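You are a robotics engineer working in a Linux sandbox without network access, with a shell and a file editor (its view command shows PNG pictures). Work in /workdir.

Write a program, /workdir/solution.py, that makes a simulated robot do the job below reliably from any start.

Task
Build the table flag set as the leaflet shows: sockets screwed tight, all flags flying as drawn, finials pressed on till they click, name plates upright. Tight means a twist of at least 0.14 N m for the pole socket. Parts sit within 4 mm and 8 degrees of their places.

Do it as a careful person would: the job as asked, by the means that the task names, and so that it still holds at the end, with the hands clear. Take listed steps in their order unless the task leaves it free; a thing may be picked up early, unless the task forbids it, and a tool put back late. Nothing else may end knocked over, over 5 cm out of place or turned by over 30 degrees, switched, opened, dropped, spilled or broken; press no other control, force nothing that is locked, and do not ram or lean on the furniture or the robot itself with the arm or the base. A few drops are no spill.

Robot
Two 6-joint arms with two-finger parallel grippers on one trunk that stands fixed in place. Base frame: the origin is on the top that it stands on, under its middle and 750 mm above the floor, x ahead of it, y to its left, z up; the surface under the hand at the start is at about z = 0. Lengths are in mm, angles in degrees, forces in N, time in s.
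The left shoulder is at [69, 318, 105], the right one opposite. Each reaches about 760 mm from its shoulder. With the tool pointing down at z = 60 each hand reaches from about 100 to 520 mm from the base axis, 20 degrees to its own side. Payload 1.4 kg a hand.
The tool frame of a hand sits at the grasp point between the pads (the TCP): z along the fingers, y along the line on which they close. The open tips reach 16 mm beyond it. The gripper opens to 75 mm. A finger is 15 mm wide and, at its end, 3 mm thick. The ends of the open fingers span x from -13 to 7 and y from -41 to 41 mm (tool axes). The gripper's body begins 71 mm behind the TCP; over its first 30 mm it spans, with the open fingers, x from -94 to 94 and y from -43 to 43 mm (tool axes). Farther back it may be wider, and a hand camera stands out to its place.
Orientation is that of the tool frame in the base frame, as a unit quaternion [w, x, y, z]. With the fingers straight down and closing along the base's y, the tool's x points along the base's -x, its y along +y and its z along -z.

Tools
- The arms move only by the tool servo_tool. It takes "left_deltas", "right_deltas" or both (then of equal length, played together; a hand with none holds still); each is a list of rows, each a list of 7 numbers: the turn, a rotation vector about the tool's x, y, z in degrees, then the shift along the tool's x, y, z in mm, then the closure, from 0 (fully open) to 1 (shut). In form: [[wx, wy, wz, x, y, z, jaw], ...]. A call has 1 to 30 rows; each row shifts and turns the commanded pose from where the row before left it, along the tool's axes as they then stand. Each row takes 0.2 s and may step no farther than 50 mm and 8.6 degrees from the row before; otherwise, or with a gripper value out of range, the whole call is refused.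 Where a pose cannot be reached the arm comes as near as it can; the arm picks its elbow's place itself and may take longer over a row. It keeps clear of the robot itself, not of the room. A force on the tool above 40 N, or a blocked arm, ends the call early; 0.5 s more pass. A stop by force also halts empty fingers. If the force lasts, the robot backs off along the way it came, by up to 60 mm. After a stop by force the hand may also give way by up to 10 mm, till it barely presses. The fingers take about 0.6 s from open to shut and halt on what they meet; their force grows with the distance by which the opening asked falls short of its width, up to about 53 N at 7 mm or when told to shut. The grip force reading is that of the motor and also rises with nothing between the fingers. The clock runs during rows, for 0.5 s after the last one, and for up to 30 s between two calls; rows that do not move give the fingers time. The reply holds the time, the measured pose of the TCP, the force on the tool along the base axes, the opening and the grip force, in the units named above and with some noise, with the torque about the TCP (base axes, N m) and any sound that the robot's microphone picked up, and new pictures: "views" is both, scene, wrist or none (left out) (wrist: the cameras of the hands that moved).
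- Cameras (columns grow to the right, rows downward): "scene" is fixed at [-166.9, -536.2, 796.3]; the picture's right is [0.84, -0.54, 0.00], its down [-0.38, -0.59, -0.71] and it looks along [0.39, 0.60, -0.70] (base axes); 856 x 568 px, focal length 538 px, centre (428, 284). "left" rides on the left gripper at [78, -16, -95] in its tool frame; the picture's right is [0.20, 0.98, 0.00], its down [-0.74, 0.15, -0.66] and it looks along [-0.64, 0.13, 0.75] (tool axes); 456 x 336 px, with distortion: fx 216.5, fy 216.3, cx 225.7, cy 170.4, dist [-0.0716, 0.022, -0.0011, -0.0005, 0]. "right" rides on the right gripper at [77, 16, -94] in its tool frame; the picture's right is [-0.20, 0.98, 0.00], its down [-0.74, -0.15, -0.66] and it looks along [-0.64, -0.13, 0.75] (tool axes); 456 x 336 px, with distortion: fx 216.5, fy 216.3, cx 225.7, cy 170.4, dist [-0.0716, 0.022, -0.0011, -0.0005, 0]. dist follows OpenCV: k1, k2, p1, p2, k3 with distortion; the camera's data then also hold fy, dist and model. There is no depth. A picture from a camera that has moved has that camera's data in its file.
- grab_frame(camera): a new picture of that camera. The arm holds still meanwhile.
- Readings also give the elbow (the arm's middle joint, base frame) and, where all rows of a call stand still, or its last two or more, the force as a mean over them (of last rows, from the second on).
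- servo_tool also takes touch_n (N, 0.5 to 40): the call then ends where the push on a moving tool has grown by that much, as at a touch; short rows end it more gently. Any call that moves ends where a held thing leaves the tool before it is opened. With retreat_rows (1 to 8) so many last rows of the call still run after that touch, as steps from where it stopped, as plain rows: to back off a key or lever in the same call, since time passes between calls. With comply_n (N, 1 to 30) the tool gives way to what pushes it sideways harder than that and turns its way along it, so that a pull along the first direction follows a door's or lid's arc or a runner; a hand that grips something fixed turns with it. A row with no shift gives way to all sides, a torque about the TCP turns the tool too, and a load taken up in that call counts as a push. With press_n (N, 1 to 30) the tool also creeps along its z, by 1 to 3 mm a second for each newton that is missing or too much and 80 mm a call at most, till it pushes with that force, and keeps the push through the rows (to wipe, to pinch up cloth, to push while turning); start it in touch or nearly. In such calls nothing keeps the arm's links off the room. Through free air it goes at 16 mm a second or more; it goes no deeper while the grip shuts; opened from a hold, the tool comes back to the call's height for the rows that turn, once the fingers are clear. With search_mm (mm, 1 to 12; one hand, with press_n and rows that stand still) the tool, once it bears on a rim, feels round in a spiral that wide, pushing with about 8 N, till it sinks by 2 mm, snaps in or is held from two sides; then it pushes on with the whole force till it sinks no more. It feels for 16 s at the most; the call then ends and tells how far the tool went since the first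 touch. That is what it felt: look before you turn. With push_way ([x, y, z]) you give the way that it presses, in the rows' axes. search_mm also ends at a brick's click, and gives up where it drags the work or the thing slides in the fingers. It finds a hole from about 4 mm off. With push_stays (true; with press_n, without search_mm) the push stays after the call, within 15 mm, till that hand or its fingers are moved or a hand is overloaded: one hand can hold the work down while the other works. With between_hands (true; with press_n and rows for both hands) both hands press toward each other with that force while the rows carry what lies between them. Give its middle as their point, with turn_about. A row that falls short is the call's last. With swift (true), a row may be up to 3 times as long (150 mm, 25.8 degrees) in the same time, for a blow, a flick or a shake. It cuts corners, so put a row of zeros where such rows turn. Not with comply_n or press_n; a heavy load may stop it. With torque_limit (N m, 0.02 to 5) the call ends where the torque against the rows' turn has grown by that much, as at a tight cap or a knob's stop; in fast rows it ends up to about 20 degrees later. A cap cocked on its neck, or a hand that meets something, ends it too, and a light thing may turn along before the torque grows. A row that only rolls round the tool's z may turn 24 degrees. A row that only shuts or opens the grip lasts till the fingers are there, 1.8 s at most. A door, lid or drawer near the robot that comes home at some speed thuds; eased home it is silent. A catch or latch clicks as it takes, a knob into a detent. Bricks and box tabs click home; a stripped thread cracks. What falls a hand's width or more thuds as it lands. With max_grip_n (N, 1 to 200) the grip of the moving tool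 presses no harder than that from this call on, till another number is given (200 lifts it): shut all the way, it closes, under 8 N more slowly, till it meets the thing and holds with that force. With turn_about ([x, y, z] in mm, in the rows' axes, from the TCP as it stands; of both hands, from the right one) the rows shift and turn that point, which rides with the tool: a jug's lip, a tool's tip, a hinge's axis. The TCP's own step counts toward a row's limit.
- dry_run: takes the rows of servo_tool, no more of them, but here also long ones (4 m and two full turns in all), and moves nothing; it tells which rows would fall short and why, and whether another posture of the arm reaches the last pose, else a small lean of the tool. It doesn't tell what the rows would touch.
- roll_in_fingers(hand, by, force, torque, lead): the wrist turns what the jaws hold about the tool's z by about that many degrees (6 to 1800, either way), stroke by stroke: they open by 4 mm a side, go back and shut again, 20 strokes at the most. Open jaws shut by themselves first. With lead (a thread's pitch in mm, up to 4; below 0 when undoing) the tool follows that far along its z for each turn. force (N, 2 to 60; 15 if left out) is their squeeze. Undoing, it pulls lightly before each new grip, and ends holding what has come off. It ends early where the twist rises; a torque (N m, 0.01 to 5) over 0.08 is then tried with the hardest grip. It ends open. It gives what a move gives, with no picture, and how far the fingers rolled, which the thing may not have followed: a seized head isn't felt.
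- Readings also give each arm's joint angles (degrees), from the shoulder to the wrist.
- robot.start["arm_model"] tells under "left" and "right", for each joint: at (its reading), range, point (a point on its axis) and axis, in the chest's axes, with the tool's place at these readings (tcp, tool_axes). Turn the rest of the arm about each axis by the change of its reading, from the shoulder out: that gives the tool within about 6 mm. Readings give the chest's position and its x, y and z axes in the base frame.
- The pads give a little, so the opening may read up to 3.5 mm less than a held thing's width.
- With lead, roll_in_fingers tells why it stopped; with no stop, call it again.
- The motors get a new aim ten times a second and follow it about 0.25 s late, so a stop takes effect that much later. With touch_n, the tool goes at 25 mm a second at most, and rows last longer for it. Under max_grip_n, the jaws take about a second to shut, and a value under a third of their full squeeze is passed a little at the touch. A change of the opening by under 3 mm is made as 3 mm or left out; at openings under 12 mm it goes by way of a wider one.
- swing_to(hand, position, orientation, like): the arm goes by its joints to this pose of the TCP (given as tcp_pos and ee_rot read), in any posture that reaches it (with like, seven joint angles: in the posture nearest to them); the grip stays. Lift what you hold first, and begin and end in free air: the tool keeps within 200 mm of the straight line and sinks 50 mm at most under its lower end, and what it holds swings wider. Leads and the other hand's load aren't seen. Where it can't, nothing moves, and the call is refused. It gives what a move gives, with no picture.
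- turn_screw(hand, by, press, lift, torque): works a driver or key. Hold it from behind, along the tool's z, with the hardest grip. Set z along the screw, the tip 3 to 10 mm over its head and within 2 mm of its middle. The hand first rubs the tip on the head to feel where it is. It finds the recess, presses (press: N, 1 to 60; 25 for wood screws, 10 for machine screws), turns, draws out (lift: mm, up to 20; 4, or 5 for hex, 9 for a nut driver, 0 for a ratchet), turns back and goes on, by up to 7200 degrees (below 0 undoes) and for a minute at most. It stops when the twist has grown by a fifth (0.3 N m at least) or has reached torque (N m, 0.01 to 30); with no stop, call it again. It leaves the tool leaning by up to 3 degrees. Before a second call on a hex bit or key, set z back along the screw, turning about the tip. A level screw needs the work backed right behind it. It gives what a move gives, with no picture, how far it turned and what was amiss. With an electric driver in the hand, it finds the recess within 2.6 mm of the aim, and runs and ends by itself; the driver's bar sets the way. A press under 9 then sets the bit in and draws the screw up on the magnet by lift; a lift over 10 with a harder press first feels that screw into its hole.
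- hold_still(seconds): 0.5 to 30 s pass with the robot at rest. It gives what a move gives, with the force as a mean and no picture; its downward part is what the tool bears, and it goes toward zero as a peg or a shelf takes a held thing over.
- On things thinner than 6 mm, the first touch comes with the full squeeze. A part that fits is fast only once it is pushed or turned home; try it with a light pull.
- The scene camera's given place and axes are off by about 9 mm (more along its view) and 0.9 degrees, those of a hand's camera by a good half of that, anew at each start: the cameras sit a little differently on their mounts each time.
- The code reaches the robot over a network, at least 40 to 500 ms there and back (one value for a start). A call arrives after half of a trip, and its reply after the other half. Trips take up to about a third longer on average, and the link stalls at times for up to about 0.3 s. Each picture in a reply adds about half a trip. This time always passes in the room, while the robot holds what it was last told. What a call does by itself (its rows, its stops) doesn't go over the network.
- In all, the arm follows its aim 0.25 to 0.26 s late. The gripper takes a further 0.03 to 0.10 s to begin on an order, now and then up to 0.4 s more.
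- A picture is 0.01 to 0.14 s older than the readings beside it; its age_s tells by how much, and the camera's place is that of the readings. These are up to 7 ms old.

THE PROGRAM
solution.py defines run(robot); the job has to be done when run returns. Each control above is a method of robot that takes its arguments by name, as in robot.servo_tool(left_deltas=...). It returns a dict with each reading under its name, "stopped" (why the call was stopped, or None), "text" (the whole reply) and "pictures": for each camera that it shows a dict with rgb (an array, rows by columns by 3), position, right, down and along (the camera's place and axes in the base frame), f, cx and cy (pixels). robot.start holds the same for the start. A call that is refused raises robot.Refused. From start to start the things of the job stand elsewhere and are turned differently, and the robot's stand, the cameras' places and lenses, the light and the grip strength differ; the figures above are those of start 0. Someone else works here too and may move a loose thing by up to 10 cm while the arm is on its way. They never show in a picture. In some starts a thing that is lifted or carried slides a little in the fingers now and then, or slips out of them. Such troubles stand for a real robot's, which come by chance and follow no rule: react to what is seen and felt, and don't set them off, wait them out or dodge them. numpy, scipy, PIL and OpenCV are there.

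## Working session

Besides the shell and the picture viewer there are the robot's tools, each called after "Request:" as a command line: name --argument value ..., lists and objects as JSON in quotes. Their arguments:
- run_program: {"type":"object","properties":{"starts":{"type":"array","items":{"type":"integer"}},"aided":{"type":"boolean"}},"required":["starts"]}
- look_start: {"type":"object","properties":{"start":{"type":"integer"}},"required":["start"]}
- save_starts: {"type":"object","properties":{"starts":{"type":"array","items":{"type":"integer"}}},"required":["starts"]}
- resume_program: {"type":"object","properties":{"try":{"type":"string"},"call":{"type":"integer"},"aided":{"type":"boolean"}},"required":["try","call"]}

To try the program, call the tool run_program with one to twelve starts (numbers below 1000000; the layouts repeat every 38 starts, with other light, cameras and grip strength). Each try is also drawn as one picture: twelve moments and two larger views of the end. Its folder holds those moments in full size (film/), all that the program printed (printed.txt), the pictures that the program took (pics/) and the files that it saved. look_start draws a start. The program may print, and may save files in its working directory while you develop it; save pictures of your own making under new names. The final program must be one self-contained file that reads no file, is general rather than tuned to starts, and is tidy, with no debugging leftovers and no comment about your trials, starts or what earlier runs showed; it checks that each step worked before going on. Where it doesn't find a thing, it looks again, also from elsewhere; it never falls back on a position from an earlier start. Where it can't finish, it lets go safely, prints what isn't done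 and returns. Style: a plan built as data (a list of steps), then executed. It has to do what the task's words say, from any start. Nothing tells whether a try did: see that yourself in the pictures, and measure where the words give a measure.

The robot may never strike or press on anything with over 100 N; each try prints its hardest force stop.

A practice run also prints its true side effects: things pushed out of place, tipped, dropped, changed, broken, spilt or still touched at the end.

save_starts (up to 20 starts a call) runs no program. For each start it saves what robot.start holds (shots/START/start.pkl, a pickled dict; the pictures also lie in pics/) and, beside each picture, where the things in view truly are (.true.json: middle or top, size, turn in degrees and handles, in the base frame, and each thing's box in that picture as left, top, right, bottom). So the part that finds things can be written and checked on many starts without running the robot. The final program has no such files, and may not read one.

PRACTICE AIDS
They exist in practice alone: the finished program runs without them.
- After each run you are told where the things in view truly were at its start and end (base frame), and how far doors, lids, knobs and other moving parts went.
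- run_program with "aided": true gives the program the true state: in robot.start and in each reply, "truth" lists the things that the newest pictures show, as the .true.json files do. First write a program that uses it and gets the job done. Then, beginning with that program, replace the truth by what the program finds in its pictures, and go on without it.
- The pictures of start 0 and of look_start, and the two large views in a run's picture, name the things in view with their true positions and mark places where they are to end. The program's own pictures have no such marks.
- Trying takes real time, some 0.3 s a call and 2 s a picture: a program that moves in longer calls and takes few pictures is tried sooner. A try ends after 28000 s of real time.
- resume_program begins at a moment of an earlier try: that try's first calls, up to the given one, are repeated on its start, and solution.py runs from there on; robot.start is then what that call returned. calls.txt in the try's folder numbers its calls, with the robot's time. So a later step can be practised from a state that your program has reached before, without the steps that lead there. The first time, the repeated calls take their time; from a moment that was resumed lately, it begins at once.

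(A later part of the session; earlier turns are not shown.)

```bash
cd /workdir && grep -H "    slid" runs/04[34]_*/out.txt | sed 's/runs\///; s/\/out.txt://' | cut -c1-90 | awk '{printf "%s | ", $0; if (NR%2==0) print ""}'; echo; grep -H "lettering" runs/044_*/out.txt | sed 's/runs\///; s/\/out.txt://' | awk '{printf "%s dip %.1f rise %.1f clear %.2f aside %.1f ",$1,$3,$4,$5,$7; for(i=9;i<=NF;i++) printf "%s ",$i; print ""}'; grep -n -A14 "def push_offset" src/f_arm.py
```

```text
043_start63    slid 6 0.06478385858314084 [-45.06  -0.98   1.25] | 043_start63    slid 9 0.3720870414242654 [-45.37  -0.91   0.65] | 
043_start63    slid 6 1.8587144919423935 [-46.86   0.18  -1.91] | 043_start67    slid 6 0.1781735890330154 [-45.18   0.68  -0.52] | 
043_start67    slid 6 3.0030881618006973 [-48.     0.75   3.66] | 043_start68    slid 6 0.6133225591169307 [-45.61   1.59  -0.22] | 
043_start68    slid 6 1.2765527145847742 [-46.28   0.34   0.23] | 043_start72    slid 6 -1.073568391830527 [-43.93   1.11   4.52] | 
043_start72    slid 9 1.8798139380201135 [-46.88   0.28   3.55] | 043_start72    slid 6 0.02496842447643388 [-45.02   1.6   -0.37] | 
043_start86    slid -8 -7.796900505639719 [-37.2    0.24   2.01] | 043_start86    slid -8 -6.593451100270656 [-38.41  -0.23  -0.45] | 
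043_start86    slid 9 4.258760702072124 [-49.26  -0.62   0.91] | 043_start87    slid -8 -7.130186946567754 [-37.87  -0.16   2.1 ] | 
043_start87    slid 9 6.39316244360861 [-51.39   2.21   0.53] | 043_start87    slid -8 -8.055544675625768 [-36.94   0.02   1.16] | 
043_start87    slid 9 6.358873597432215 [-51.36   0.9    0.04] | 043_start89    slid 6 -0.6903949818161976 [-44.31  -0.43  -0.27] | 
043_start89    slid 6 0.3505463994128917 [-45.35  -1.02   3.81] | 043_start90    slid 6 1.8238971682762184 [-46.82   0.64   2.3 ] | 
043_start90    slid 6 2.2956850026795053 [-47.3   -1.43   1.06] | 043_start91    slid 6 3.095778044236482 [-48.1   -0.35  -2.59] | 
043_start91    slid 6 4.169392765237291 [-49.17  -1.07   2.44] | 043_start92    slid 6 0.1639548164731437 [-45.16  -1.23  -0.69] | 
043_start92    slid 6 3.509757602742418 [-48.51  -0.35  -0.63] | 044_start69    slid 6 1.078923892845971 [-46.08  -0.78  -0.5 ] | 
044_start86    slid -8 -7.436883000572379 [-37.56   0.46   2.79] | 044_start86    slid 9 7.268466068742079 [-52.27  -0.17  -0.04] | 
044_start86    slid -8 -7.117228985167259 [-37.88  -0.41   1.28] | 044_start86    slid 9 3.8603704178208815 [-48.86   0.     0.3 ] | 
044_start86    slid 12 0.6659250558069374 [-45.67   0.49   0.26] | 044_start88    slid 6 0.330911712566035 [-45.33   0.73   1.87] | 
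044_start88    slid 6 -0.14505063327276702 [-44.85   0.63   0.99] | 044_start88    slid 9 2.9901778448590974 [-47.99   1.13   0.39] | 
044_start93    slid 6 0.9871764604485378 [-45.99   0.97  -0.55] | 044_start93    slid 6 2.234720691486423 [-47.23  -0.32   0.58] | 
044_start95    slid 6 1.2473837864079655 [-46.25   0.61   0.18] | 044_start95    slid 6 2.871445105310677 [-47.87   0.18   0.27] | 
044_start96    slid 6 -1.4323240150175778 [-43.57   0.11   0.54] | 044_start96    slid 6 -1.8722608242063856 [-43.13  -0.34   5.57] | 
044_start96    slid 9 2.827266381754818 [47.83 -0.67 -0.1 ] | 044_start96    slid 12 2.7475456959252043 [47.75  0.02 -0.21] | 
044_start96    slid 12 2.686514658052957 [47.69  0.19 -0.11] | 044_start96    slid 6 -1.3810674682680428 [-43.62  -1.01   5.28] | 
044_start96    slid 9 2.7146569805893748 [-47.71  -1.69   5.83] | 044_start97    slid 6 -0.20195991679666037 [-44.8   -0.61   1.7 ] | 
044_start97    slid 6 -0.09900819478001921 [-44.9    0.15  -0.67] | 044_start99    slid 6 0.432586905450286 [-45.43  -0.06   0.92] | 
044_start99    slid 6 1.1360999077079939 [-46.14  -0.78   1.22] | 
044_start69 dip 0.5 rise -0.2 clear 3.84 aside 0.4 [0. 0.88 0.48] False 
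044_start86 dip -7.5 rise 4.3 clear 3.33 aside 5.2 [ 0.01 -0.77 0.64] False 
044_start86 dip -0.5 rise 0.1 clear 3.39 aside 0.1 [-0.12 -0.77 0.63] False 
044_start86 dip -7.5 rise 4.6 clear 2.69 aside 7.6 [-0.08 -0.86 0.51] False 
044_start86 dip -1.5 rise 6.3 clear 2.56 aside 9.7 [-0.06 -0.84 0.54] False 
044_start86 dip -1.0 rise -0.2 clear 2.26 aside -0.2 [-0.25 -0.67 0.7 ] False 
044_start88 dip -0.5 rise -0.2 clear 3.44 aside -0.3 [-0.08 -0.79 0.6 ] False 
044_start88 dip -7.5 rise 4.3 clear 2.38 aside 5.4 [-0.24 -0.76 0.6 ] False 
044_start88 dip -1.5 rise -0.7 clear 2.60 aside -0.9 [-0.32 -0.74 0.59] False 
044_start93 dip 1.0 rise 0.1 clear 3.99 aside -0.1 [-0.26 0.84 0.48] False 
044_start93 dip 1.0 rise 0.1 clear 3.49 aside -0.1 [0.04 0.87 0.49] False 
044_start95 dip 0.0 rise -0.2 clear 3.58 aside 0.3 [-0.04 0.82 0.57] False 
044_start95 dip -1.0 rise 0.1 clear 2.45 aside 0.1 [-0.06 -0.8 0.6 ] False 
044_start96 dip 1.0 rise 0.3 clear 2.60 aside -0.4 [-0.19 0.79 0.58] False 
044_start96 dip 8.0 rise 7.6 clear 2.16 aside -8.2 [-0.38 0.68 0.63] False 
044_start96 dip 8.0 rise 5.3 clear 0.82 aside -2.3 [0.11 0.4 0.91] False 
044_start96 dip 1.0 rise 7.8 clear 0.27 aside 3.5 [-0.2 -0.4 0.89] False 
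044_start96 dip 7.0 rise 5.6 clear 0.93 aside 10.1 [ 0.35 -0.92 0.18] True 
044_start97 dip -0.5 rise 0.1 clear 3.63 aside 0.1 [-0.01 -0.83 0.56] False 
044_start97 dip -1.0 rise -0.2 clear 2.74 aside -0.4 [-0.07 -0.87 0.49] False 
044_start99 dip -1.5 rise -0.4 clear 1.31 aside 0.8 [-0.21 0.87 0.44] False 
044_start99 dip 0.5 rise -0.9 clear 2.13 aside 1.7 [0.32 0.95 0.07] True 
044_start99 dip -9.0 rise -2.7 clear 0.18 aside -0.8 [ 0.65 -0.21 0.73] False 
044_start99 dip 0.5 rise 0.6 clear 1.11 aside -1.0 [-0.02 0.94 0.35] False 
044_start99 dip 1.5 rise 1.3 clear 0.25 aside -0.3 [0.24 0.24 0.94] False 
044_start99 dip -1.0 rise -5.2 clear 0.14 aside 0.1 [-0.1 0.02 1. ] False 
203:    def push_offset(self, q, force, way=-UP):
204-        """What to add to the joint aims for the fingertips to push with a force, straight down or another way."""
205-        frames = self.frames(q)
206-        return joint_torques(frames, carry(frames[..., 6, :, :], [(0, 0, 9)])[..., 0, :], force * way) / STIFFNESS
207-
208-    def set_opening(self, opening, **options):
209-        self.opening = opening
210-        self.servo([self.aim] * 2, **options)
211-
212-    def look(self):
213-        """A new picture from this hand, at rest."""
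214-        self.servo([self.aim], views="wrist")
215-        pictures = self.reply.get("pictures") or {}
216-        if self.name not in pictures:
217-            pictures = self.robot.grab_frame(camera=self.name)["pictures"]
```

```bash
cd /workdir && cat > t125.py <<'E'
import re,glob
out=[]
for f in sorted(glob.glob('runs/04[34]_*/out.txt')):
    L=open(f).read().split('\n'); step=''
    for i,l in enumerate(L):
        if l.startswith('## '): step=l[3:]
        if 'pick miss' in l:
            b=[x for x in L[i-3:i] if 'board seen' in x]; a=[x for x in L[i+1:i+4] if 'board seen' in x]
            if a and b:
                sb=float(b[-1].split()[4]); sa=float(a[0].split()[4])
                out.append((sa,sb,f[5:16],step,a[0].strip()[:60]))
print(len(out))
for o in sorted(o for o in out if o[0]==o[0])[:22]: print(o)
print([o for o in out if o[0]!=o[0]])
E
python t125.py
```

```text
213
(0.18, 0.81, '044_start99', 'stand the office pole in its socket 0', 'pole board seen 0.31 0.18 [ 0.75 -0.37  0.48] [-0.07  0.2   ')
(0.44, 0.88, '044_start69', 'stand the China plate in its slot 0', 'flag board seen 0.48 0.44 [ 1.11 -7.52  0.01] [ 0.03 -0.08 -')
(0.56, 0.74, '043_start92', 'fly the China flag 0', 'flag board seen 0.46 0.56 [-0.22  0.18 -0.1 ] [-0.29  0.08  ')
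(0.62, 0.7, '044_start69', 'screw the office socket tight 0', 'pole board seen 0.53 0.62 [0.76 0.96 0.83] [ 0.02 -0.1  -0.0')
(0.68, 0.76, '044_start97', 'press on the Germany finial 0', 'pole board seen 0.54 0.68 [0.88 0.81 0.03] [ 0.09 -0.07  0.4')
(0.71, 0.88, '044_start69', 'fly the office flag 0', 'flag board seen 0.08 0.71 [-0.44 -0.28 -1.07] [0.01 0.09 0.1')
(0.72, 0.65, '043_start91', 'fly the China flag 0', 'flag board seen 0.45 0.72 [0.7  0.53 0.12] [-0.01 -0.2   0.0')
(0.72, 0.78, '043_start91', 'press on the China finial 0', 'pole board seen 0.75 0.72 [1.67 0.23 0.16] [0.22 0.03 0.44]')
(0.72, 0.85, '043_start67', 'stand the office pole in its socket 0', 'pole board seen 0.67 0.72 [-2.07  0.38 -0.36] [-0.1  -0.04 -')
(0.73, 0.67, '043_start90', 'fly the office flag 0', 'flag board seen 0.09 0.73 [ 2.37 -1.29 -2.97] [ 0.31 -0.73 -')
(0.73, 0.82, '043_start87', 'screw the Germany socket tight 0', 'pole board seen 0.61 0.73 [1.41 0.3  0.4 ] [-0.08  0.02 -0.2')
(0.73, 0.87, '044_start69', 'press on the China finial 0', 'pole board seen 0.77 0.73 [-1.57 -0.03  0.06] [-0.   -0.05  ')
(0.75, 0.77, '043_start91', 'fly the Germany flag 0', 'flag board seen 0.66 0.75 [0.88 0.81 0.8 ] [-0.16 -0.17  0.2')
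(0.75, 0.82, '044_start88', 'fly the China flag 0', 'flag board seen 0.73 0.75 [ 0.93 -0.05  0.01] [-0.18 -0.19  ')
(0.75, 0.82, '044_start88', 'stand the China plate in its slot 0', 'flag board seen 0.74 0.75 [ 1.54 -0.07 -0.27] [-0.18 -0.16 -')
(0.75, 0.83, '044_start86', 'press on the Germany finial 0', 'pole board seen 0.64 0.75 [-1.42  0.44  0.94] [ 0.23 -0.12  ')
(0.77, 0.86, '043_start63', 'fly the China flag 0', 'flag board seen 0.14 0.77 [1.3  0.85 0.86] [-0.2   0.15  0.1')
(0.78, 0.77, '044_start99', 'fly the China flag 0', 'flag board seen 0.74 0.78 [-1.49 -1.95 -0.82] [-0.01 -0.08 -')
(0.78, 0.86, '043_start91', 'stand the China plate in its slot 0', 'flag board seen 0.70 0.78 [-0.77  0.95  0.02] [-0.06 -0.21 -')
(0.78, 0.98, '044_start96', 'fly the office flag 0', 'flag board seen 0.48 0.78 [-0.75  0.75  1.15] [ 0.09  0.   -')
(0.79, 0.81, '044_start69', 'fly the Germany flag 0', 'flag board seen 0.64 0.79 [ 0.36 -0.67  0.21] [-0.02 -0.06  ')
(0.79, 0.84, '043_start68', 'stand the Germany plate in its slot 0', 'flag board seen 0.66 0.79 [ 0.   -0.9  -0.39] [-0.09  0.01 -')
[(nan, 0.9, '043_start63', 'screw the China socket tight 1', 'pole board seen 0.00 nan [ 0.35 -0.37  0.26] [0.19 0.18 0.  '), (nan, 0.94, '044_start95', 'fly the Germany flag 0', 'flag board seen 0.07 nan [ 0.17 -1.71 -0.28] [-0.16  0.3   0'), (nan, 0.95, '044_start99', 'stand the office pole in its socket 1', 'pole board seen 0.00 nan [0.47 0.58 0.4 ] [-0.3   0.24 -0.  ')]
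```

```bash
cd /workdir && cat src/k_stock.py; sed -n 215,275p src/h_search.py; cat src/s_plan.py
```

```text
# ---------------------------------------------------------------- taking stock

TABLE = np.array([(0, -750), (580, 750)])


def look_again(cell, point, views, distance=230):
    """One more view of a point, from a side that the given views don't have, if a camera can get there."""
    try:
        cell.views.append(cell.look_at(point, distance, apart_from=views))
        return cell.views[-1:]
    except Trouble as trouble:
        print(trouble)
        return []


def find_for_sure(cell, kind, count, low, high):
    """So many things of a kind. Where they don't show clearly, the hands look closer, and then all over the area."""
    spots = [np.array([x, y, 10]) for x in np.linspace(low[0], high[0], 4)[1:-1] for y in np.arange(low[1] + 80, high[1], 160)]
    checked, extra = [], []
    for _ in range(len(spots) + 2 * count + 2):
        found = search(kind, cell.views, low, high, cell.others(), count)
        doubtful = [thing.middle() for thing in found if thing.score < SURE]
        if len(found) == count and not doubtful:
            return found
        fresh = [spot for spot in doubtful if sum(length(spot - old) < 40 for old in checked) < 2] or spots
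        if not fresh:
            break
        checked.append(fresh.pop(0))
        extra += look_again(cell, checked[-1], extra[-1:] + best_views(cell.views, checked[-1], 20, 2))
    if len(found) < count or found[-1].score < 0.25:
        raise Trouble(f"not every {kind.name} is to be seen")
    return found


def furnish_boards(cell, boards):
    """Tells the two boards apart by what stands on them, and adds them with their poles and plates."""
    def dressed(board, half_turn, kind, loads, places):
        stand = Thing(kind, board.pose @ turn(Z, half_turn), board.score)
        starts = [stand.pose @ shift(x, y, BOARD_TOP) for x, y in places]
        return [stand] + [fit_thing(load, start, best_views(cell.views, carry(start, [load.middle])[0], 40, 7), [stand], (2,) * 6, (5, 3, 2))
                          for load, start in zip(loads, starts)]

    for kind, loads, places in ((FLAG_BOARD, PLATES, RACKS), (POLE_BOARD, (POLE,) * 3, HOLDERS)):
        board, things = max(((board, dressed(board, half_turn, kind, loads, places)) for board in boards for half_turn in (0, 180)),
                            key=lambda choice: sum(thing.score for thing in choice[1]))
        boards.remove(board)
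        cell.things += things


def survey(cell):
    """Calibrates the arms, and finds what stands round the work."""
    points = cell.calibrate()
    cell.things += [*find_leaflet(points), *find_tray(cell.views), *find_leads(cell.views)]


def take_stock(cell):
    cell.things = [MAST, *FEET, UNSEEN, *cell.all(LEAFLET, TRAY, LEADS)]
    cell.things += find_for_sure(cell, BASE, 1, *TABLE)
    flags = []
    for _ in FLAGS:
        rest = [kind for kind in FLAGS if kind not in [flag.kind for flag in flags]]
        flags += sorted((flag for kind in rest for flag in search(kind, cell.views, *TABLE, cell.others() + flags)), key=lambda flag: flag.score)[-1:]
    cell.things += flags
    furnish_boards(cell, find_for_sure(cell, BOARD, 2, *TABLE))
    cell.change_frame(levelling(cell.all(BASE, POLE_BOARD, FLAG_BOARD)), cell.others(MAST, *FEET))
    cell.things.remove(UNSEEN)
    cell.bare = bare_table(cell.views)
    middle = cell.all(POLE_BOARD)[0].pose[:2, 3]
    for kind in (SOCKET, FINIAL):
        cell.things += find_for_sure(cell, kind, 3, middle - 250, middle + 250)
    for kind in FLAGS:
        if not any(flag.score > 0.7 * SURE for flag in cell.all(kind)):
            cell.things = cell.others(*cell.all(kind))
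            middle = cell.all(FLAG_BOARD)[0].pose[:2, 3]
            cell.things += find_for_sure(cell, kind, 1, middle - 300, middle + 300)
    cell.views = []
                found.append(right_way_round(best, near, others))
        found.sort(key=lambda thing: -thing.score - 0.5 * thing.merit())
        found = [thing for k, thing in enumerate(found) if all(length(thing.middle() - better.middle()) > 0.4 * reach for better in found[:k])][:count]
        if sum(thing.score > 0.7 * SURE for thing in found) == count:
            break
    return found


def find_tray(views):
    """The tray of laundry, if there is one: its heap shows by its colour, its walls by their edges."""
    for spot in colour_spots(views, "brass", 95, 170, (60, -900), (800, 900))[:1]:
        near, heap = best_views(views, spot, 100, 9), [(HEAP, shift(spot[0] - 10, spot[1] + 15))]
        fits = [fit_outline(TRAY.solids[:1], shift(spot[0] + x, spot[1] + y), near, (20, 20, 2, 0.3, 0.3, 5), heap, (12, 8, 5, 3, 2))
                for x, y in zip(*grid((-15, 5, 25), (0, 20, 40)))]
        yield Thing(TRAY, max(fits, key=lambda fit: fit.support).pose)


def find_leads(views):
    """The black tray of leads, if one lies along the table's far side."""
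    poses = shift(*grid(np.arange(440, 700, 20), np.arange(-800, 801, 25)))
    start = poses[agreement(LEADS, poses, views, 8).argmax()]
    near = best_views(views, start[:3, 3] - (60, 0, 0), 150, 9)
    fits = [fit_outline(LEADS.solids, shift(x, y) @ start, near, (20, 30, 1, 0.2, 0.2, 5), reaches=(14, 9, 5, 3, 2))
            for x, y in zip(*grid((-10, 10), (-25, 0, 25)))]
    yield from [Thing(LEADS, fit.pose) for fit in sorted(fits, key=lambda fit: fit.support)[-1:] if fit.support > 0.5]


def find_leaflet(points):
    """The leaflet, as the steep plane that holds most of the matched points beyond the work."""
    points = points[(points[:, 2] > 15) & (points[:, 2] < 400) & (points[:, 0] > 330) & (points[:, 0] < 800) & (np.abs(points[:, 1]) < 650)]
    if len(points) < 30:
        return
    a, b, c = points[np.random.default_rng(0).integers(len(points), size=(3, 3000))]
    normals = unit(np.cross(b - a, c - a))
    on = (np.abs(points @ normals.T - (normals * a).sum(1)) < 4) & (np.abs(normals[:, 2]) < 0.7) & (length(normals) > 0.5)
    points = points[on[:, on.sum(0).argmax()]]
    middle = points.mean(0)
    front = np.linalg.svd(points - middle, full_matrices=False)[2][2]
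    front *= -np.sign(front[0])
    across = unit(np.cross(UP, front))
    up = np.cross(front, across)
    along = (points - middle) @ across
    along = along[np.abs(along - np.median(along)) < 300]
    yield Thing(LEAFLET, pose(np.column_stack([across, up, front]), middle + across * np.percentile(along, (2, 98)).mean() - up * middle[2] / up[2]))


def bare_table(views):
    """Points of the table within easy reach where the views show nothing but its top."""
    points = np.dstack(np.broadcast_arrays(*np.meshgrid(np.arange(130, 440, 10), np.arange(-480, 480, 10)), 0.0))
    votes, voters = np.sum([view.votes("pale", view.pixels(points)) for view in views], 0)
    bare = cv2.erode(np.uint8(votes > -0.3 * voters), np.ones((5, 5), np.uint8))
    return points[::2, ::2][bare[::2, ::2] > 0]


def levelling(flat_things):
    """The change of frame that puts the feet of these things on z = 0."""
    feet = np.concatenate([carry(thing.pose, np.column_stack(grid((-1, 1), (-1, 1), [0])) * thing.kind.size * 0.4) for thing in flat_things])
    slope_x, slope_y, height = np.linalg.lstsq(np.column_stack([feet[:, :2], np.ones(len(feet))]), feet[:, 2], rcond=None)[0]
    return twist((0, 0, -height, -np.degrees(slope_y), np.degrees(slope_x), 0))


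# ---------------------------------------------------------------- the plan

@dataclass(eq=False)
class Step:
    """One piece of the job, and the kind of part and the place that it is about.

    Stages come in the leaflet's order; within a stage, the order is free."""
    stage: int
    text: str
    action: callable
    kind: Kind = None
    place: int = None
    done: bool = False
    troubles: int = 0


def make_plan():
    places = list(enumerate(("China", "office", "Germany")))
    return [Step(0, "look round", survey),
            Step(1, "find the parts", take_stock),
            Step(2, "pull apart any flags that are stuck together", untangle_flags),
            *(Step(3, f"screw the {name} socket tight", fit_socket, SOCKET, k) for k, name in places),
            *(Step(4, f"stand the {name} pole in its socket", place_pole, POLE, k) for k, name in places),
            *(Step(5, f"fly the {name} flag", fit_flag, FLAGS[k], k) for k, name in places[::-1]),
            *(Step(6, f"press on the {name} finial", press_finial, FINIAL, k) for k, name in places),
            *(Step(7, f"stand the {kind.name} in its slot", stand_plate, kind, k) for k, kind in enumerate(PLATES)),
            Step(8, "check that all flags still fly as drawn", check_flags)]


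MOST_TROUBLES = 6


def attempt(robot, text, action, *arguments):
    """Does something, and tells whether it worked."""
    try:
        action(*arguments)
        return True
    except (Trouble, robot.Refused, ArithmeticError, LookupError, ValueError) as trouble:
        print(f"{text}: {trouble}")
        return False


def back_off(cell, arm):
    """Takes a hand out of its work, the way it came, and sees what it still holds."""
    tight = cell.space(arm).clearance(arm.joints)[0] < 8
    if arm.held is not None and gripping(arm):
        if tight:
            arm.glide(shift(z=np.clip(arm.arrived[2, 3] - arm.tool[2, 3], 12, 100)) @ arm.tool, 4)
    elif tight:
        if arm.held is None and arm.opening == 0 and arm.width > 3:
            let_go(arm)
        withdraw(arm, 30)
    if arm.held is not None:
        check_grip(arm)


def recover(cell, afresh):
    """Gets ready for another try after trouble; to begin afresh, the hands put down what they hold."""
    cell.busy, cell.zones = None, []
    for arm in cell.arms:
        attempt(cell.robot, "back off", back_off, cell, arm)
    for thing in list(cell.lost):
        seats = [place for place, part in cell.mounted.items() if part is thing]
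        attempt(cell.robot, f"find the {thing.kind.name}", *((check_seat, cell, *seats[0]) if seats else (find_again, cell, thing)))
    cell.lost.clear()
    for arm in cell.arms:
        if arm.held is not None and afresh(arm.held):
            attempt(cell.robot, "put the part down", put_away, cell, arm)


def open_steps(cell, steps):
    """The steps still to do, the next one first. A part that has left its seat opens its step again."""
    held = [arm.held.kind for arm in cell.arms if arm.held]
    return sorted((step for step in steps if not step.done or step.kind and (step.kind, step.place) not in cell.mounted),
                  key=lambda step: (step.stage, step.kind not in held, step.troubles))


def carry_out(cell, steps):
    while (step := next(iter(open_steps(cell, steps)), None)) and step.troubles < MOST_TROUBLES:
        cell.troubles = step.troubles
        step.done = attempt(cell.robot, step.text, step.action, cell, *[step.place] * bool(step.kind))
        if not step.done:
            step.troubles += 1
            recover(cell, lambda part: step.troubles % 2 == 0 and part.kind in (SOCKET, FINIAL, *FLAGS))


def clear_hands(cell):
    recover(cell, lambda part: True)
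    for arm in cell.arms:
        attempt(cell.robot, "park", cell.park, arm)


def run(robot):
    cell, steps = Cell(robot), make_plan()
    carry_out(cell, steps)
    clear_hands(cell)
    left = [step.text for step in open_steps(cell, steps)]
    print("not done: " + "; ".join(left) if left else "the flag set is built")
```

```bash
cd /workdir && sed -n 330,560p src/l_handling.py
```

```text
            continue
        behind, found = ((middle - body) @ way).max(), []
        faces = shift(*middle[:2], top) @ face @ shift(y=np.array([-behind - 4, SHOVE - height / 2]))
        for dip, arm in itertools.product((height - 3.5, height - 7, height - 10.5), cell.free_arms()):
            if dip > 1.5 and not any(np.isfinite(cost) for cost, *_ in found if dip < height - 4):
                paths = touching_poses(faces, POKES, dip)
                tips = moved_balls(paths, SHUT_FINGERS)
                paths = paths[(gap_to_things(tips, others).min(1) > 1.5) & (gap_to_things(tips[:, 0], [thing]) > 1)]
                found.append((*best_poke(cell.space(arm, work_hand(arm, 0), [thing]), paths, 300), dip, arm) if len(paths) else (np.inf,))
        cost, *best = min(found, key=lambda choice: choice[0], default=(np.inf,))
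        if np.isfinite(cost):
            posture, dip, arm = best
            shoved = Thing(thing.kind, slides[-1] @ thing.pose)
            room = min(other.distance(shoved.middle()[None] + 20 * UP)[0] for other in others if other.kind not in (SOCKET, FINIAL))
            cost += min([14] + [costs.min() for *_, costs in holds(cell, errand, shoved)]) - min(room, 70) / 12 + (height - dip) / 4 + cell.rng.random()
            first, last = touching_poses(faces, posture[None], dip)[0]
            choices.append((cost, arm, nudge(first, offset(last, first) * np.r_[0, eased(14)][:, None]), slides[-1]))
            print("      shove", heading(face, Y), cost, arm.name, dip, room)
    return min(choices, key=lambda choice: choice[0])[1:] if choices else None


def shove(cell, errand, views):
    """Pushes a thing that no hand gets round to where there is more room; tells whether a finger got to it."""
    thing, choice = errand.thing, best_shove(cell, errand)
    if not choice:
        return False
    (arm, tools, slide), before = choice, thing.middle()
    print("    shove", arm.name, before, slide[:3, 3], 180 - lean(tools[0]))
    cell.go(arm, arm.postures(shift(z=POKE_RISE) @ tools[0]), 0)
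    confirm(cell, thing, arm.look(), views)
    tools = shift(*thing.middle() - before) @ tools
    arm.line_up(shift(z=14) @ tools[0], -UP, 1.5, 2)
    thing.pose, thing.missed = slide @ thing.pose, ()
    poke(arm, tools)
    return True


# ---------------------------------------------------------------- getting a part into the right grip

@dataclass
class Errand:
    """A thing that is to get to a goal.

    move(arm, grips, grasps, costs) gives the cheapest Move there, or None. rests are the ways to leave the thing
    on the table between two grips, from the last to the first: its pose, and the leans at which it may be let go."""
    thing: Thing
    grips: tuple
    rise: float
    move: callable
    rests: tuple = ()


LIFT, LOW_LIFT = 35.0, 20.0
LYING_LEANS = (0, -11, 10, -22, 20)


def holds(cell, errand, thing):
    """The ways in which the thing is held or could be taken, as (arm, grips, grasps, costs)."""
    arm = cell.holder(thing)
    if arm:
        return [(arm, arm.grips, arm.grasp[None], np.zeros(1))]
    rise = errand.rise if thing is errand.thing else LIFT
    options = [(arm, grips, *pick_options(cell, arm, thing, grips, rise, [errand.thing])) for arm in cell.arms for grips in errand.grips]
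    return [option for option in options if len(option[2])]


def free_spots(cell, thing):
    """Places on the bare table for a thing, far apart, those with most room and nearest to the base first."""
    room = np.min([other.distance(cell.bare + 5 * UP) for other in cell.others(thing)], 0) - min(thing.kind.size.max() / 2, 50)
    worth = np.minimum(room, 55) - 0.06 * length(cell.bare - cell.base.middle()) - 0.12 * np.abs(cell.bare[:, X] - 290)
    worth[room < 10] = -np.inf
    while np.isfinite(worth.max()):
        spot = cell.bare[worth.argmax()]
        worth[length(cell.bare - spot) < 70] = -np.inf
        yield spot


def resting_moves(cell, thing, options, rest, leans, drop=0.5):
    """Moves that leave a thing on the table in a certain way, at one free spot after the other."""
    is_round = abs(thing.kind.size[X] - thing.kind.size[Y]) < 1
    upright = is_round and lean(rest) < 10
    spins = np.arange(0, 360, 15) if is_round and not upright and cell.holder(thing) else [0]
    riders = cell.holder(thing).riders if cell.holder(thing) else {}
    corners = np.concatenate([thing.kind.corners] + [carry(at, rider.kind.corners) for rider, at in riders.items()])
    for spot in itertools.islice(free_spots(cell, thing), 8):
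        for yaws in np.split(np.arange(0, 360, 15), 1 if upright else 4):
            yaw, tilt, spin = grid(yaws, leans, spins)
            goals = shift(*spot) @ turn(Z, yaw) @ turn(Y, tilt) @ rest @ turn(Z, spin)
            goals[:, 2, 3] += drop - carry(goals, corners)[..., 2].min(1)
            free = gap_to_things(moved_balls(shift(z=12) @ goals, thing.kind.balls), cell.others(thing)) > 9
            move = cheapest(cheapest_move(cell, arm, thing, grips, grasps, costs, goals[free], (tilt[free] / 12) ** 2, LIFT)
                            for arm, grips, grasps, costs in options)
            if move:
                move.resting = shift(*spot) @ turn(Z, yaw[np.abs(goals - move.goal).sum((1, 2)).argmin()]) @ rest
                yield move


def next_move(cell, errand, thing, stops):
    """The first move of a cheap way to the goal with at most so many stops on the table, at the cost of the whole way."""
    options = holds(cell, errand, thing)
    found = [cheapest(errand.move(*option) for option in options)]
    for later, (rest, leans) in enumerate(errand.rests[:stops] if options else ()):
        if any(found):
            break
        for move in itertools.islice(resting_moves(cell, errand.thing, options, rest, leans), 8):
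            onward = next_move(cell, errand, Thing(thing.kind, move.resting), later)
            if onward:
                move.cost += onward.cost + 3
                found.append(move)
            if len(found) > (3 if thing is errand.thing else 1):
                break
    return cheapest(found)


def easiest(cell, errands):
    """Of the errands for parts that are all alike, the one whose part is in hand, or else the one that costs least."""
    def cost(errand):
        move = next_move(cell, errand, errand.thing, len(errand.rests))
        return (move.cost if move else 50) + 6 * errand.thing.tries

    errands = [errand for errand in errands if cell.holder(errand.thing)] or errands
    return min(errands, key=cost) if len(errands) > 1 else errands[0]


def any_grip(arm, grips, grasps, costs):
    """The move of an errand that has no goal but to get the thing into a hand."""
    return Move(costs.min(), arm, grips, grasps[costs.argmin()], np.eye(4)) if len(costs) else None


def best_meeting(cell, giver, errand, away):
    """A posture in which an arm holds out a thing that it carries, and the other arm's move with it, which begins with a shift away."""
    thing, taker, count, found = errand.thing, cell.other(giver), 4000, []
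    carried, tools = giver.load()[thing], pose(Rotation.random(count, cell.rng).as_matrix())
    tools[:, :3, 3] = cell.rng.uniform((200, -60, 140), (380, 60, 280), (count, 3)) - tools[:, :3, :3] @ carry(carried, [thing.kind.middle])[0]
    tools, costs = cheap_first(tools, reach_costs(giver, tools, 0) + 2 * giver.side * tools[:, Y, Z] + 2 * cell.rng.random(count), 300)
    for tool, cost in list(zip(*cheap_first(tools, np.where(cell.space(giver).clearance(giver.solve(tools)) > 20, costs, np.inf), 80))):
        for grips in errand.grips:
            space = cell.space(taker, gripper_balls(taker.side, grips.opening), [thing], giver.solve(tool))
            takes = tool @ carried @ np.array([grips.tools, shift(*away) @ grips.tools])
            free, costs = cheap_first(np.arange(len(grips.tools)), grips.costs + reach_costs(taker, takes[0], 0) + reach_costs(taker, takes[1], 0), 100)
            for some in takes:
                free, costs = cheap_first(free, costs + room_costs(space, some[free], 0), 100)
            move = errand.move(taker, grips, grips.tools[free], cost + costs)
            found += [(giver.solve(tool), move)] * bool(move)
        if len(found) > 20:
            break
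    if not found:
        raise Trouble(f"both hands don't get to the {thing.kind.name}")
    return min(found, key=lambda meeting: meeting[1].cost)


def meet(cell, giver, errand, away=(0, 0, 0)):
    """Has the other hand grip a thing that one hand carries; that one is then busy holding it still."""
    thing, (posture, move) = errand.thing, best_meeting(cell, giver, errand, away)
    print("    meet", giver.name, move.cost, move.grips.width, move.grasp[:3, 3])
    cell.go(giver, posture)
    check_grip(giver)
    cell.busy, taker = giver, move.arm
    views = [cell.look_at(thing.middle(), 190, skip=[thing], elevation=35)]
    views.append(cell.look_at(thing.middle(), 190, skip=[thing], apart_from=views, elevation=35))
    cell.go(taker, taker.postures(thing.pose @ move.grasp @ shift(z=-APPROACH)), move.grips.opening)
    views = [view.behind(giver) for view in views + [taker.look()]]
    seen = max((fit_thing(thing.kind, start, views, cell.others(thing), (5, 5, 5, 4, 4, 4))
                for start in (thing.pose, best_shift(thing.kind.drawn, thing.pose, views, 14))), key=lambda seen: seen.score)
    print(f"    offered {seen.score:.2f} {seen.support:.2f}", offset(seen.pose, thing.pose))
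    if not seen.support > 0.5:
        raise Trouble(f"the {thing.kind.name} is not where the {giver.name} hand holds it out")
    thing.pose = seen.pose
    take_hold(taker, thing, move)


def hand_over(cell, giver):
    """Of two hands that grip the same load, has the busy one let go and leave."""
    let_go(giver)
    withdraw(giver, 50)
    cell.busy = cell.other(giver)
    cell.park(giver)
    cell.busy = None
    check_grip(cell.other(giver))


def ready_pose(cell, thing):
    """The pose for which grips on a thing are planned: a round part is squared up, and a plate on the base tipped away from the flags."""
    if thing.kind in PLATES and lean(thing.pose) < 25 and cell.base.distance(thing.pose[None, :3, 3])[0] < 5:
        return thing.pose @ turn(X, 5 * np.sign(thing.pose[:3, X] @ cell.base.pose[:3, X]) - np.degrees(thing.pose[Z, Y]))
    return squared_up(thing.pose) if thing.kind in (SOCKET, FINIAL, POLE) else thing.pose


def fetch(cell, kind, errand_for, k):
    """Gets a part of a kind into a hand, if need be by way of the table, so that it can go to place k; gives that move."""
    for arm in cell.arms:
        if arm.held is not None and arm.held.kind is not kind:
            put_away(cell, arm)
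    errand = easiest(cell, [errand_for(cell, thing, k) for thing in cell.loose(kind)])
    thing = errand.thing
    thing.tries += 1
    helps = 0
    for _ in range(12):
        holder = cell.holder(thing)
        if not holder:
            views = locate(cell, thing)
            thing.pose = ready_pose(cell, thing)
        move = next_move(cell, errand, thing, len(errand.rests))
        if (not move or len(thing.missed) > 1) and not holder and helps < 5 and (kind in (SOCKET, FINIAL) or lean(thing.pose) > 45):
            helps += 1
            if shove(cell, errand, views) or lay_down_pole(cell, thing):
                continue
        if not move:
            raise Trouble(f"no way is found to move the {kind.name}")
        print(f"    move: {move.arm.name} cost {move.cost:.1f} w {move.grips.width} grasp at", move.grasp[:3, 3], f"tilt {180 - lean(move.grasp):.0f} goal", move.goal[:3, 3], f"lean {lean(move.goal):.0f}")
        if not holder:
            pick(cell, thing, move, views, errand.rise)
        elif move.resting is None:
            return move
        else:
            set_down(cell, move, LIFT)
    raise Trouble(f"the {kind.name} can't be got into a fit grip")


def put_away(cell, arm):
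    """Leaves what a hand holds on the table: in a way in which it rests, or else as it hangs from the fingers."""
    kind, options = arm.held.kind, [(arm, arm.grips, arm.grasp[None], np.zeros(1))]
    hanging = shift(z=10) @ pose((turn(Y, np.array([120, 240, 150, 210, 180])) @ inverse(arm.grasp))[:, :3, :3]) @ shift(*-kind.middle)
    for drop, rest in (*itertools.product((0.5, 5, 12), kind.rests[:0:-1] if kind is POLE else kind.rests[::-1]), *itertools.product((2, 15, 35), hanging)):
        for move in resting_moves(cell, arm.held, options, rest, LYING_LEANS, drop):
            return set_down(cell, move, LIFT)
    raise Trouble(f"there is no place to leave the {kind.name}")
```

```bash
cd /workdir && sed -n 1,148p src/j_moves.py; cat ed.py
```

```text
# ---------------------------------------------------------------- choosing how to hold and move a part

APPROACH = 40.0  # the straight last stretch to a grip, along the fingers
NEEDED = 4.0  # the least room for the hand at its work; the fingertips may come nearer


class Grips:
    """The ways to hold a kind of part: the tool's poses in the part's frame, and what each costs.

    In the given frame, the pads meet the part at (x, 0, height), depth beyond the TCP, and the tool leans by tilt
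    from z toward a heading. The fingers are sent press farther, till they touch what the part lies on; a part that
    rolls may turn round its z as they shut."""

    def __init__(self, kind, width, opening, force, cost, xs, heights, headings, tilts, depths, frame=np.eye(4), press=0.0, rolls=False):
        self.kind, self.width, self.opening, self.force, self.press, self.rolls = kind, width, opening, force, press, rolls
        x, height, tilt, depth = grid(xs, heights, tilts, depths)
        self.tools, self.costs, free = np.zeros((0, 4, 4)), np.zeros(0), None
        for towards in headings:
            tools = frame @ shift(x, 0, height) @ turn(Z, towards) @ turn(Y, 180 - tilt) @ shift(0.3 * (TIP - depth), 0, -depth)
            if free is None or abs(kind.size[X] - kind.size[Y]) > 1:
                free = self.fitting(tools)
            self.tools = np.concatenate([self.tools, tools[free]])
            self.costs = np.concatenate([self.costs, (cost(x, height, tilt, depth) + np.zeros(len(x)))[free]])

    def fitting(self, tools):
        """At which of the tool poses nothing but the pads meets the part."""
        part, free = Thing(self.kind, np.eye(4)), np.ones(len(tools), bool)
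        for gap, back in ((self.width, 0), (self.opening, 0), (self.opening, 12), (self.opening, 30)):
            balls = moved_balls(tools[free] @ shift(z=-back), gripper_balls(1, gap))
            room = part.distance(balls[..., :3].reshape(-1, 3)).reshape(balls.shape[:2]) - balls[..., 3]
            free[free] = (room.min(1) > -0.45) & (room[:, 2 * len(FINGER_BALLS):].min(1) > 5)
        return free


def both_ways(angles):
    return np.outer((1, -1), angles).ravel()


def overhang(tilt, depth):
    """How far a fingertip reaches past the middle of a rod that crosses the pad at that tilt and depth."""
    return (TIP - depth) * np.abs(np.sin(np.radians(tilt))) + 5.7 * np.abs(np.cos(np.radians(tilt)))


@dataclass
class Move:
    cost: float
    arm: Arm
    grips: Grips
    grasp: np.ndarray
    goal: np.ndarray
    resting: np.ndarray = None  # how the thing will lie, if the goal is only a stop on the table


def work_hand(arm, opening):
    """The gripper's balls as it opens for a grip, shrunk toward the tips by what these may come nearer."""
    balls = gripper_balls(arm.side, opening)
    balls[:, 3] -= np.interp(balls[:, 2], (-30, 5), (0, NEEDED - 0.3))
    return balls


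def reach_costs(arm, tools, rise):
    """What it costs to come near the joints' limits at these tool poses, on the way in and above them."""
    postures = arm.solve(np.array([tools, tools @ shift(z=-APPROACH), shift(z=rise) @ tools]))
    leeway, elbow = arm.leeway(postures).min(0), np.nan_to_num(postures[..., 2]).min(0)
    return np.where((leeway > 2.5) & (elbow > 37), 2 * ramp(leeway, 16, 2) ** 2 + 5 * ramp(elbow, 70, 37) ** 2, np.inf)


def push_costs(arm, tools, force):
    """What it costs in the wrist's strain to push down with a force at these tool poses."""
    postures = np.nan_to_num(arm.solve(tools))
    strain = arm.push_offset(postures, force)
    return np.where(arm.leeway(postures + strain) > 0, (np.abs(strain).max(-1) / 20) ** 2, np.inf)


def room_costs(space, tools, rise):
    """What it costs to come near the things round about at these tool poses, on the way in and above them."""
    costs = np.zeros(len(tools))
    for T in (tools, tools @ shift(z=-APPROACH / 2), tools @ shift(z=-APPROACH), shift(z=rise / 2) @ tools, shift(z=rise) @ tools):
        alive = np.flatnonzero(np.isfinite(costs))
        if len(alive):
            room = space.clearance(np.nan_to_num(space.arm.solve(T[alive])))
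            costs[alive] = np.maximum(costs[alive], np.where(room > 1.5, 3 * ramp(room, 16, NEEDED) ** 2 + 6 * ramp(room, NEEDED, 1.5), np.inf))
    return costs


def above_table(tools, hand):
    return (tools[:, 2, :3] @ hand[:, :3].T + tools[:, 2, 3:] - hand[:, 3]).min(1) > NEEDED - 1


def likeness_to(tools, earlier):
    """For each pose of the tool, to how many of some earlier ones it comes near."""
    return sum(np.exp(-length(tools[:, :3, 3] - tool[:3, 3]) / 40 - length(tools[:, :3, Z] - tool[:3, Z]) / 0.5) for tool in earlier)


def pick_options(cell, arm, thing, grips, rise, skip=()):
    """The grips, cheapest first, by which an arm can take a thing and lift it by rise, with their costs."""
    sunk = -gap_to_things(moved_balls(thing.pose, np.pad(thing.kind.corners, ((0, 0), (0, 1)))), cell.all(POLE_BOARD, FLAG_BOARD, LEADS))
    tools, hand = shift(z=np.clip(sunk, 0, 3)) @ thing.pose @ grips.tools, work_hand(arm, grips.opening)
    alive = np.flatnonzero((np.abs(tools[:, 2, Y]) < 0.55) & (tools[:, 2, Z] < 0.2) & above_table(tools, hand))
    costs = grips.costs[alive] + reach_costs(arm, tools[alive], rise) + 8 * tools[alive, 2, Y] ** 2
    costs += 7 * likeness_to(tools[alive], thing.missed)
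    alive, costs = cheap_first(alive, costs, 900)
    alive, costs = cheap_first(alive, costs + room_costs(cell.space(arm, hand, [thing, *skip]), tools[alive], rise), 400)
    return grips.tools[alive], costs


def cheapest_move(cell, arm, thing, grips, grasps, costs, goals, goal_costs, rise, skip=(), force=0):
    """The best pair of one of the grasps and one of the goals, where the thing comes down from rise above it."""
    if not len(grasps) or not len(goals):
        return None
    goal, grasp = grid(np.arange(len(goals)), np.arange(len(grasps)))
    totals = costs[grasp] + (goal_costs + np.zeros(len(goals)))[goal]
    order, space, best = np.argsort(totals, kind="stable"), cell.space(arm, work_hand(arm, grips.opening), [thing, *skip]), None
    for pairs in np.array_split(order, len(order) // 3000 + 1):
        if best is not None and totals[pairs[0]] > best.cost - 0.3:
            break
        pairs = pairs[above_table(goals[goal[pairs]] @ grasps[grasp[pairs]], space.hand)]
        tools = goals[goal[pairs]] @ grasps[grasp[pairs]]
        sums = totals[pairs] + reach_costs(arm, tools, rise) + (push_costs(arm, tools, force) if force else 0) + 4 * likeness_to(tools, thing.failed)
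        pairs, sums = cheap_first(pairs, sums, 600)
        for first in range(0, len(pairs), 100):
            if best is not None and sums[first] > best.cost - 0.3:
                break
            batch = pairs[first:first + 100]
            tools = goals[goal[batch]] @ grasps[grasp[batch]]
            full = sums[first:first + 100] + room_costs(space, tools, rise)
            if force:
                strained = arm.solve(tools) + arm.push_offset(arm.solve(tools), force)
                full[space.gaps(strained)[:, 1] < 0] = np.inf
            if full.min() < (np.inf if best is None else best.cost):
                best = Move(full.min(), arm, grips, grasps[grasp[batch[full.argmin()]]], goals[goal[batch[full.argmin()]]])
    return best


def cheapest(moves):
    return min((move for move in moves if move is not None), key=lambda move: move.cost, default=None)


def all_round(at, step=15):
    """A pose, turned to every heading about its own z."""
    return at @ turn(Z, np.arange(0, 360, step))


def squared_up(T):
    """The pose of a round part, turned about its own z till its y is level and its x points down."""
    return T @ turn(Z, np.degrees(np.arctan2(-T[2, Y], -T[2, X])))
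def sub(f,a,b):
    p='/workdir/src/'+f+'.py'; s=open(p).read(); assert s.count(a)==1,(f,s.count(a),a); open(p,'w').write(s.replace(a,b))
def between(f,a,b,new):
    """replace from the start of a up to (not including) b"""
    p='/workdir/src/'+f+'.py'; s=open(p).read(); assert s.count(a)==1,(f,s.count(a),a); i=s.index(a); j=s.index(b,i+1) if b else len(s); open(p,'w').write(s[:i]+new+s[j:])
```

```bash
cd /workdir && python -c "
from tt import *
track('044_start86','germany name',880,1100)"; sed -n '/## stand the Germany plate/,/## check/p' runs/044_start86/out.txt | grep -v "line up\|in hand" | cut -c1-120 | tail -32
```

```text
880 (348, -350, 25, 0, 0); 948 (348, -351, 58, 0, 3); 950 (358, -103, 73, -28, 9); 953 (354, -105, 53, -28, 7); 968 (353, -100, 44, -28, 6); 991 (351, -100, 39, -28, 0); 1014 (352, -100, 39, -28, 0); 
    pushed to (4, 3, -1, 2) [ 1.72 -1.22  3.21] [-0.02 -0.66 -1.19] 3.4
    pushed to (4, 2, -1, -2) [ 2.02 -0.13  3.  ] [-0.41 -1.09  0.41] 3.4
    pushed to (7, 0, 0) [ 2.37 -0.53  2.29] [-0.36 -0.77  0.16] 3.4
    base seen 0.50 0.95 [-0.52 -0.39 -0.51] [0.01 0.03 0.1 ]
    base seen 0.07 0.49 [ 2.94  3.   -1.6 ] [-0.16 -0.18 -0.14]
    lettering -7.5 4.550000000000001 2.6948861813975773 aside 7.5897131216516565 way [-0.08 -0.86  0.51] False
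    base seen 0.51 0.95 [-0.5   0.36 -0.21] [-0.19 -0.11 -0.17]
    pick miss [-1.27 -0.78  0.27 -0.04  0.02 -0.03]
    slid 9 3.8603704178208815 [-48.86   0.     0.3 ]
    pushed to (1.5, 4, 7.0) [-3.62 -0.22 -0.03] [3.5  6.69 0.77] 3.4
    pushed to (2.5, 4, 4) [-3.1  -0.45 -0.32] [2.92 5.11 0.67] 3.4
    pushed to (3, 4, 1) [-3.66 -0.09 -0.14] [1.19 2.33 0.4 ] 3.4
    pushed to (4, 3, -1, 2) [-3.98 -0.94 -0.64] [ 0.46  0.26 -1.05] 3.4
    pushed to (4, 2, -1, -2) [-2.32 -0.62 -0.36] [-0.09  0.13  0.8 ] 3.4
    pushed to (7, 0, 0) [-2.16 -1.28 -1.42] [0.15 0.27 0.36] 3.4
    base seen 0.50 0.94 [-0.9  -0.16  0.61] [0.09 0.02 0.07]
    base seen 0.07 0.48 [-2.26 -7.77 -1.17] [-0.04 -0.06 -0.01]
    lettering -1.5 6.300000000000001 2.559991624460362 aside 9.665838204890028 way [-0.06 -0.84  0.54] False
    base seen 0.54 0.92 [ 0.22 -0.06 -0.41] [-0.02  0.06 -0.06]
    pick miss [-0.38 -0.95 -1.52 -0.2   0.3  -0.24]
    slid 12 0.6659250558069374 [-45.67   0.49   0.26]
    pushed to (1.5, 4, 7.0) [ 0.88 -0.4  -0.25] [4.08 7.23 0.94] 3.4
    pushed to (2.5, 4, 4) [ 1.02 -0.77 -0.28] [2.86 4.92 0.52] 3.4
    pushed to (3, 4, 1) [ 0.47 -0.67 -0.42] [1.2  2.24 0.39] 3.4
    pushed to (4, 3, -1, 2) [ 0.03 -1.53 -0.83] [ 0.49  0.17 -1.22] 3.4
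    pushed to (4, 2, -1, -2) [ 1.06 -0.41 -0.29] [-0.43  0.31  0.56] 3.4
    pushed to (7, 0, 0) [ 0.55 -0.79 -1.14] [-0.17  0.4   0.13] 3.4
    base seen 0.55 0.92 [-0.08  0.16  0.44] [-0.07 -0.05 -0.01]
    base seen 0.08 0.65 [ 2.88  0.57 -2.08] [ 0.1  -0.11 -0.13]
    lettering -1.0 -0.1999999999999993 2.261232241714696 aside -0.19036578579420754 way [-0.25 -0.67  0.7 ] False
== ck 1017 clock 2642 cpu 177 next 0 check that all flags still fly as drawn
## check that all flags still fly as drawn 0
```

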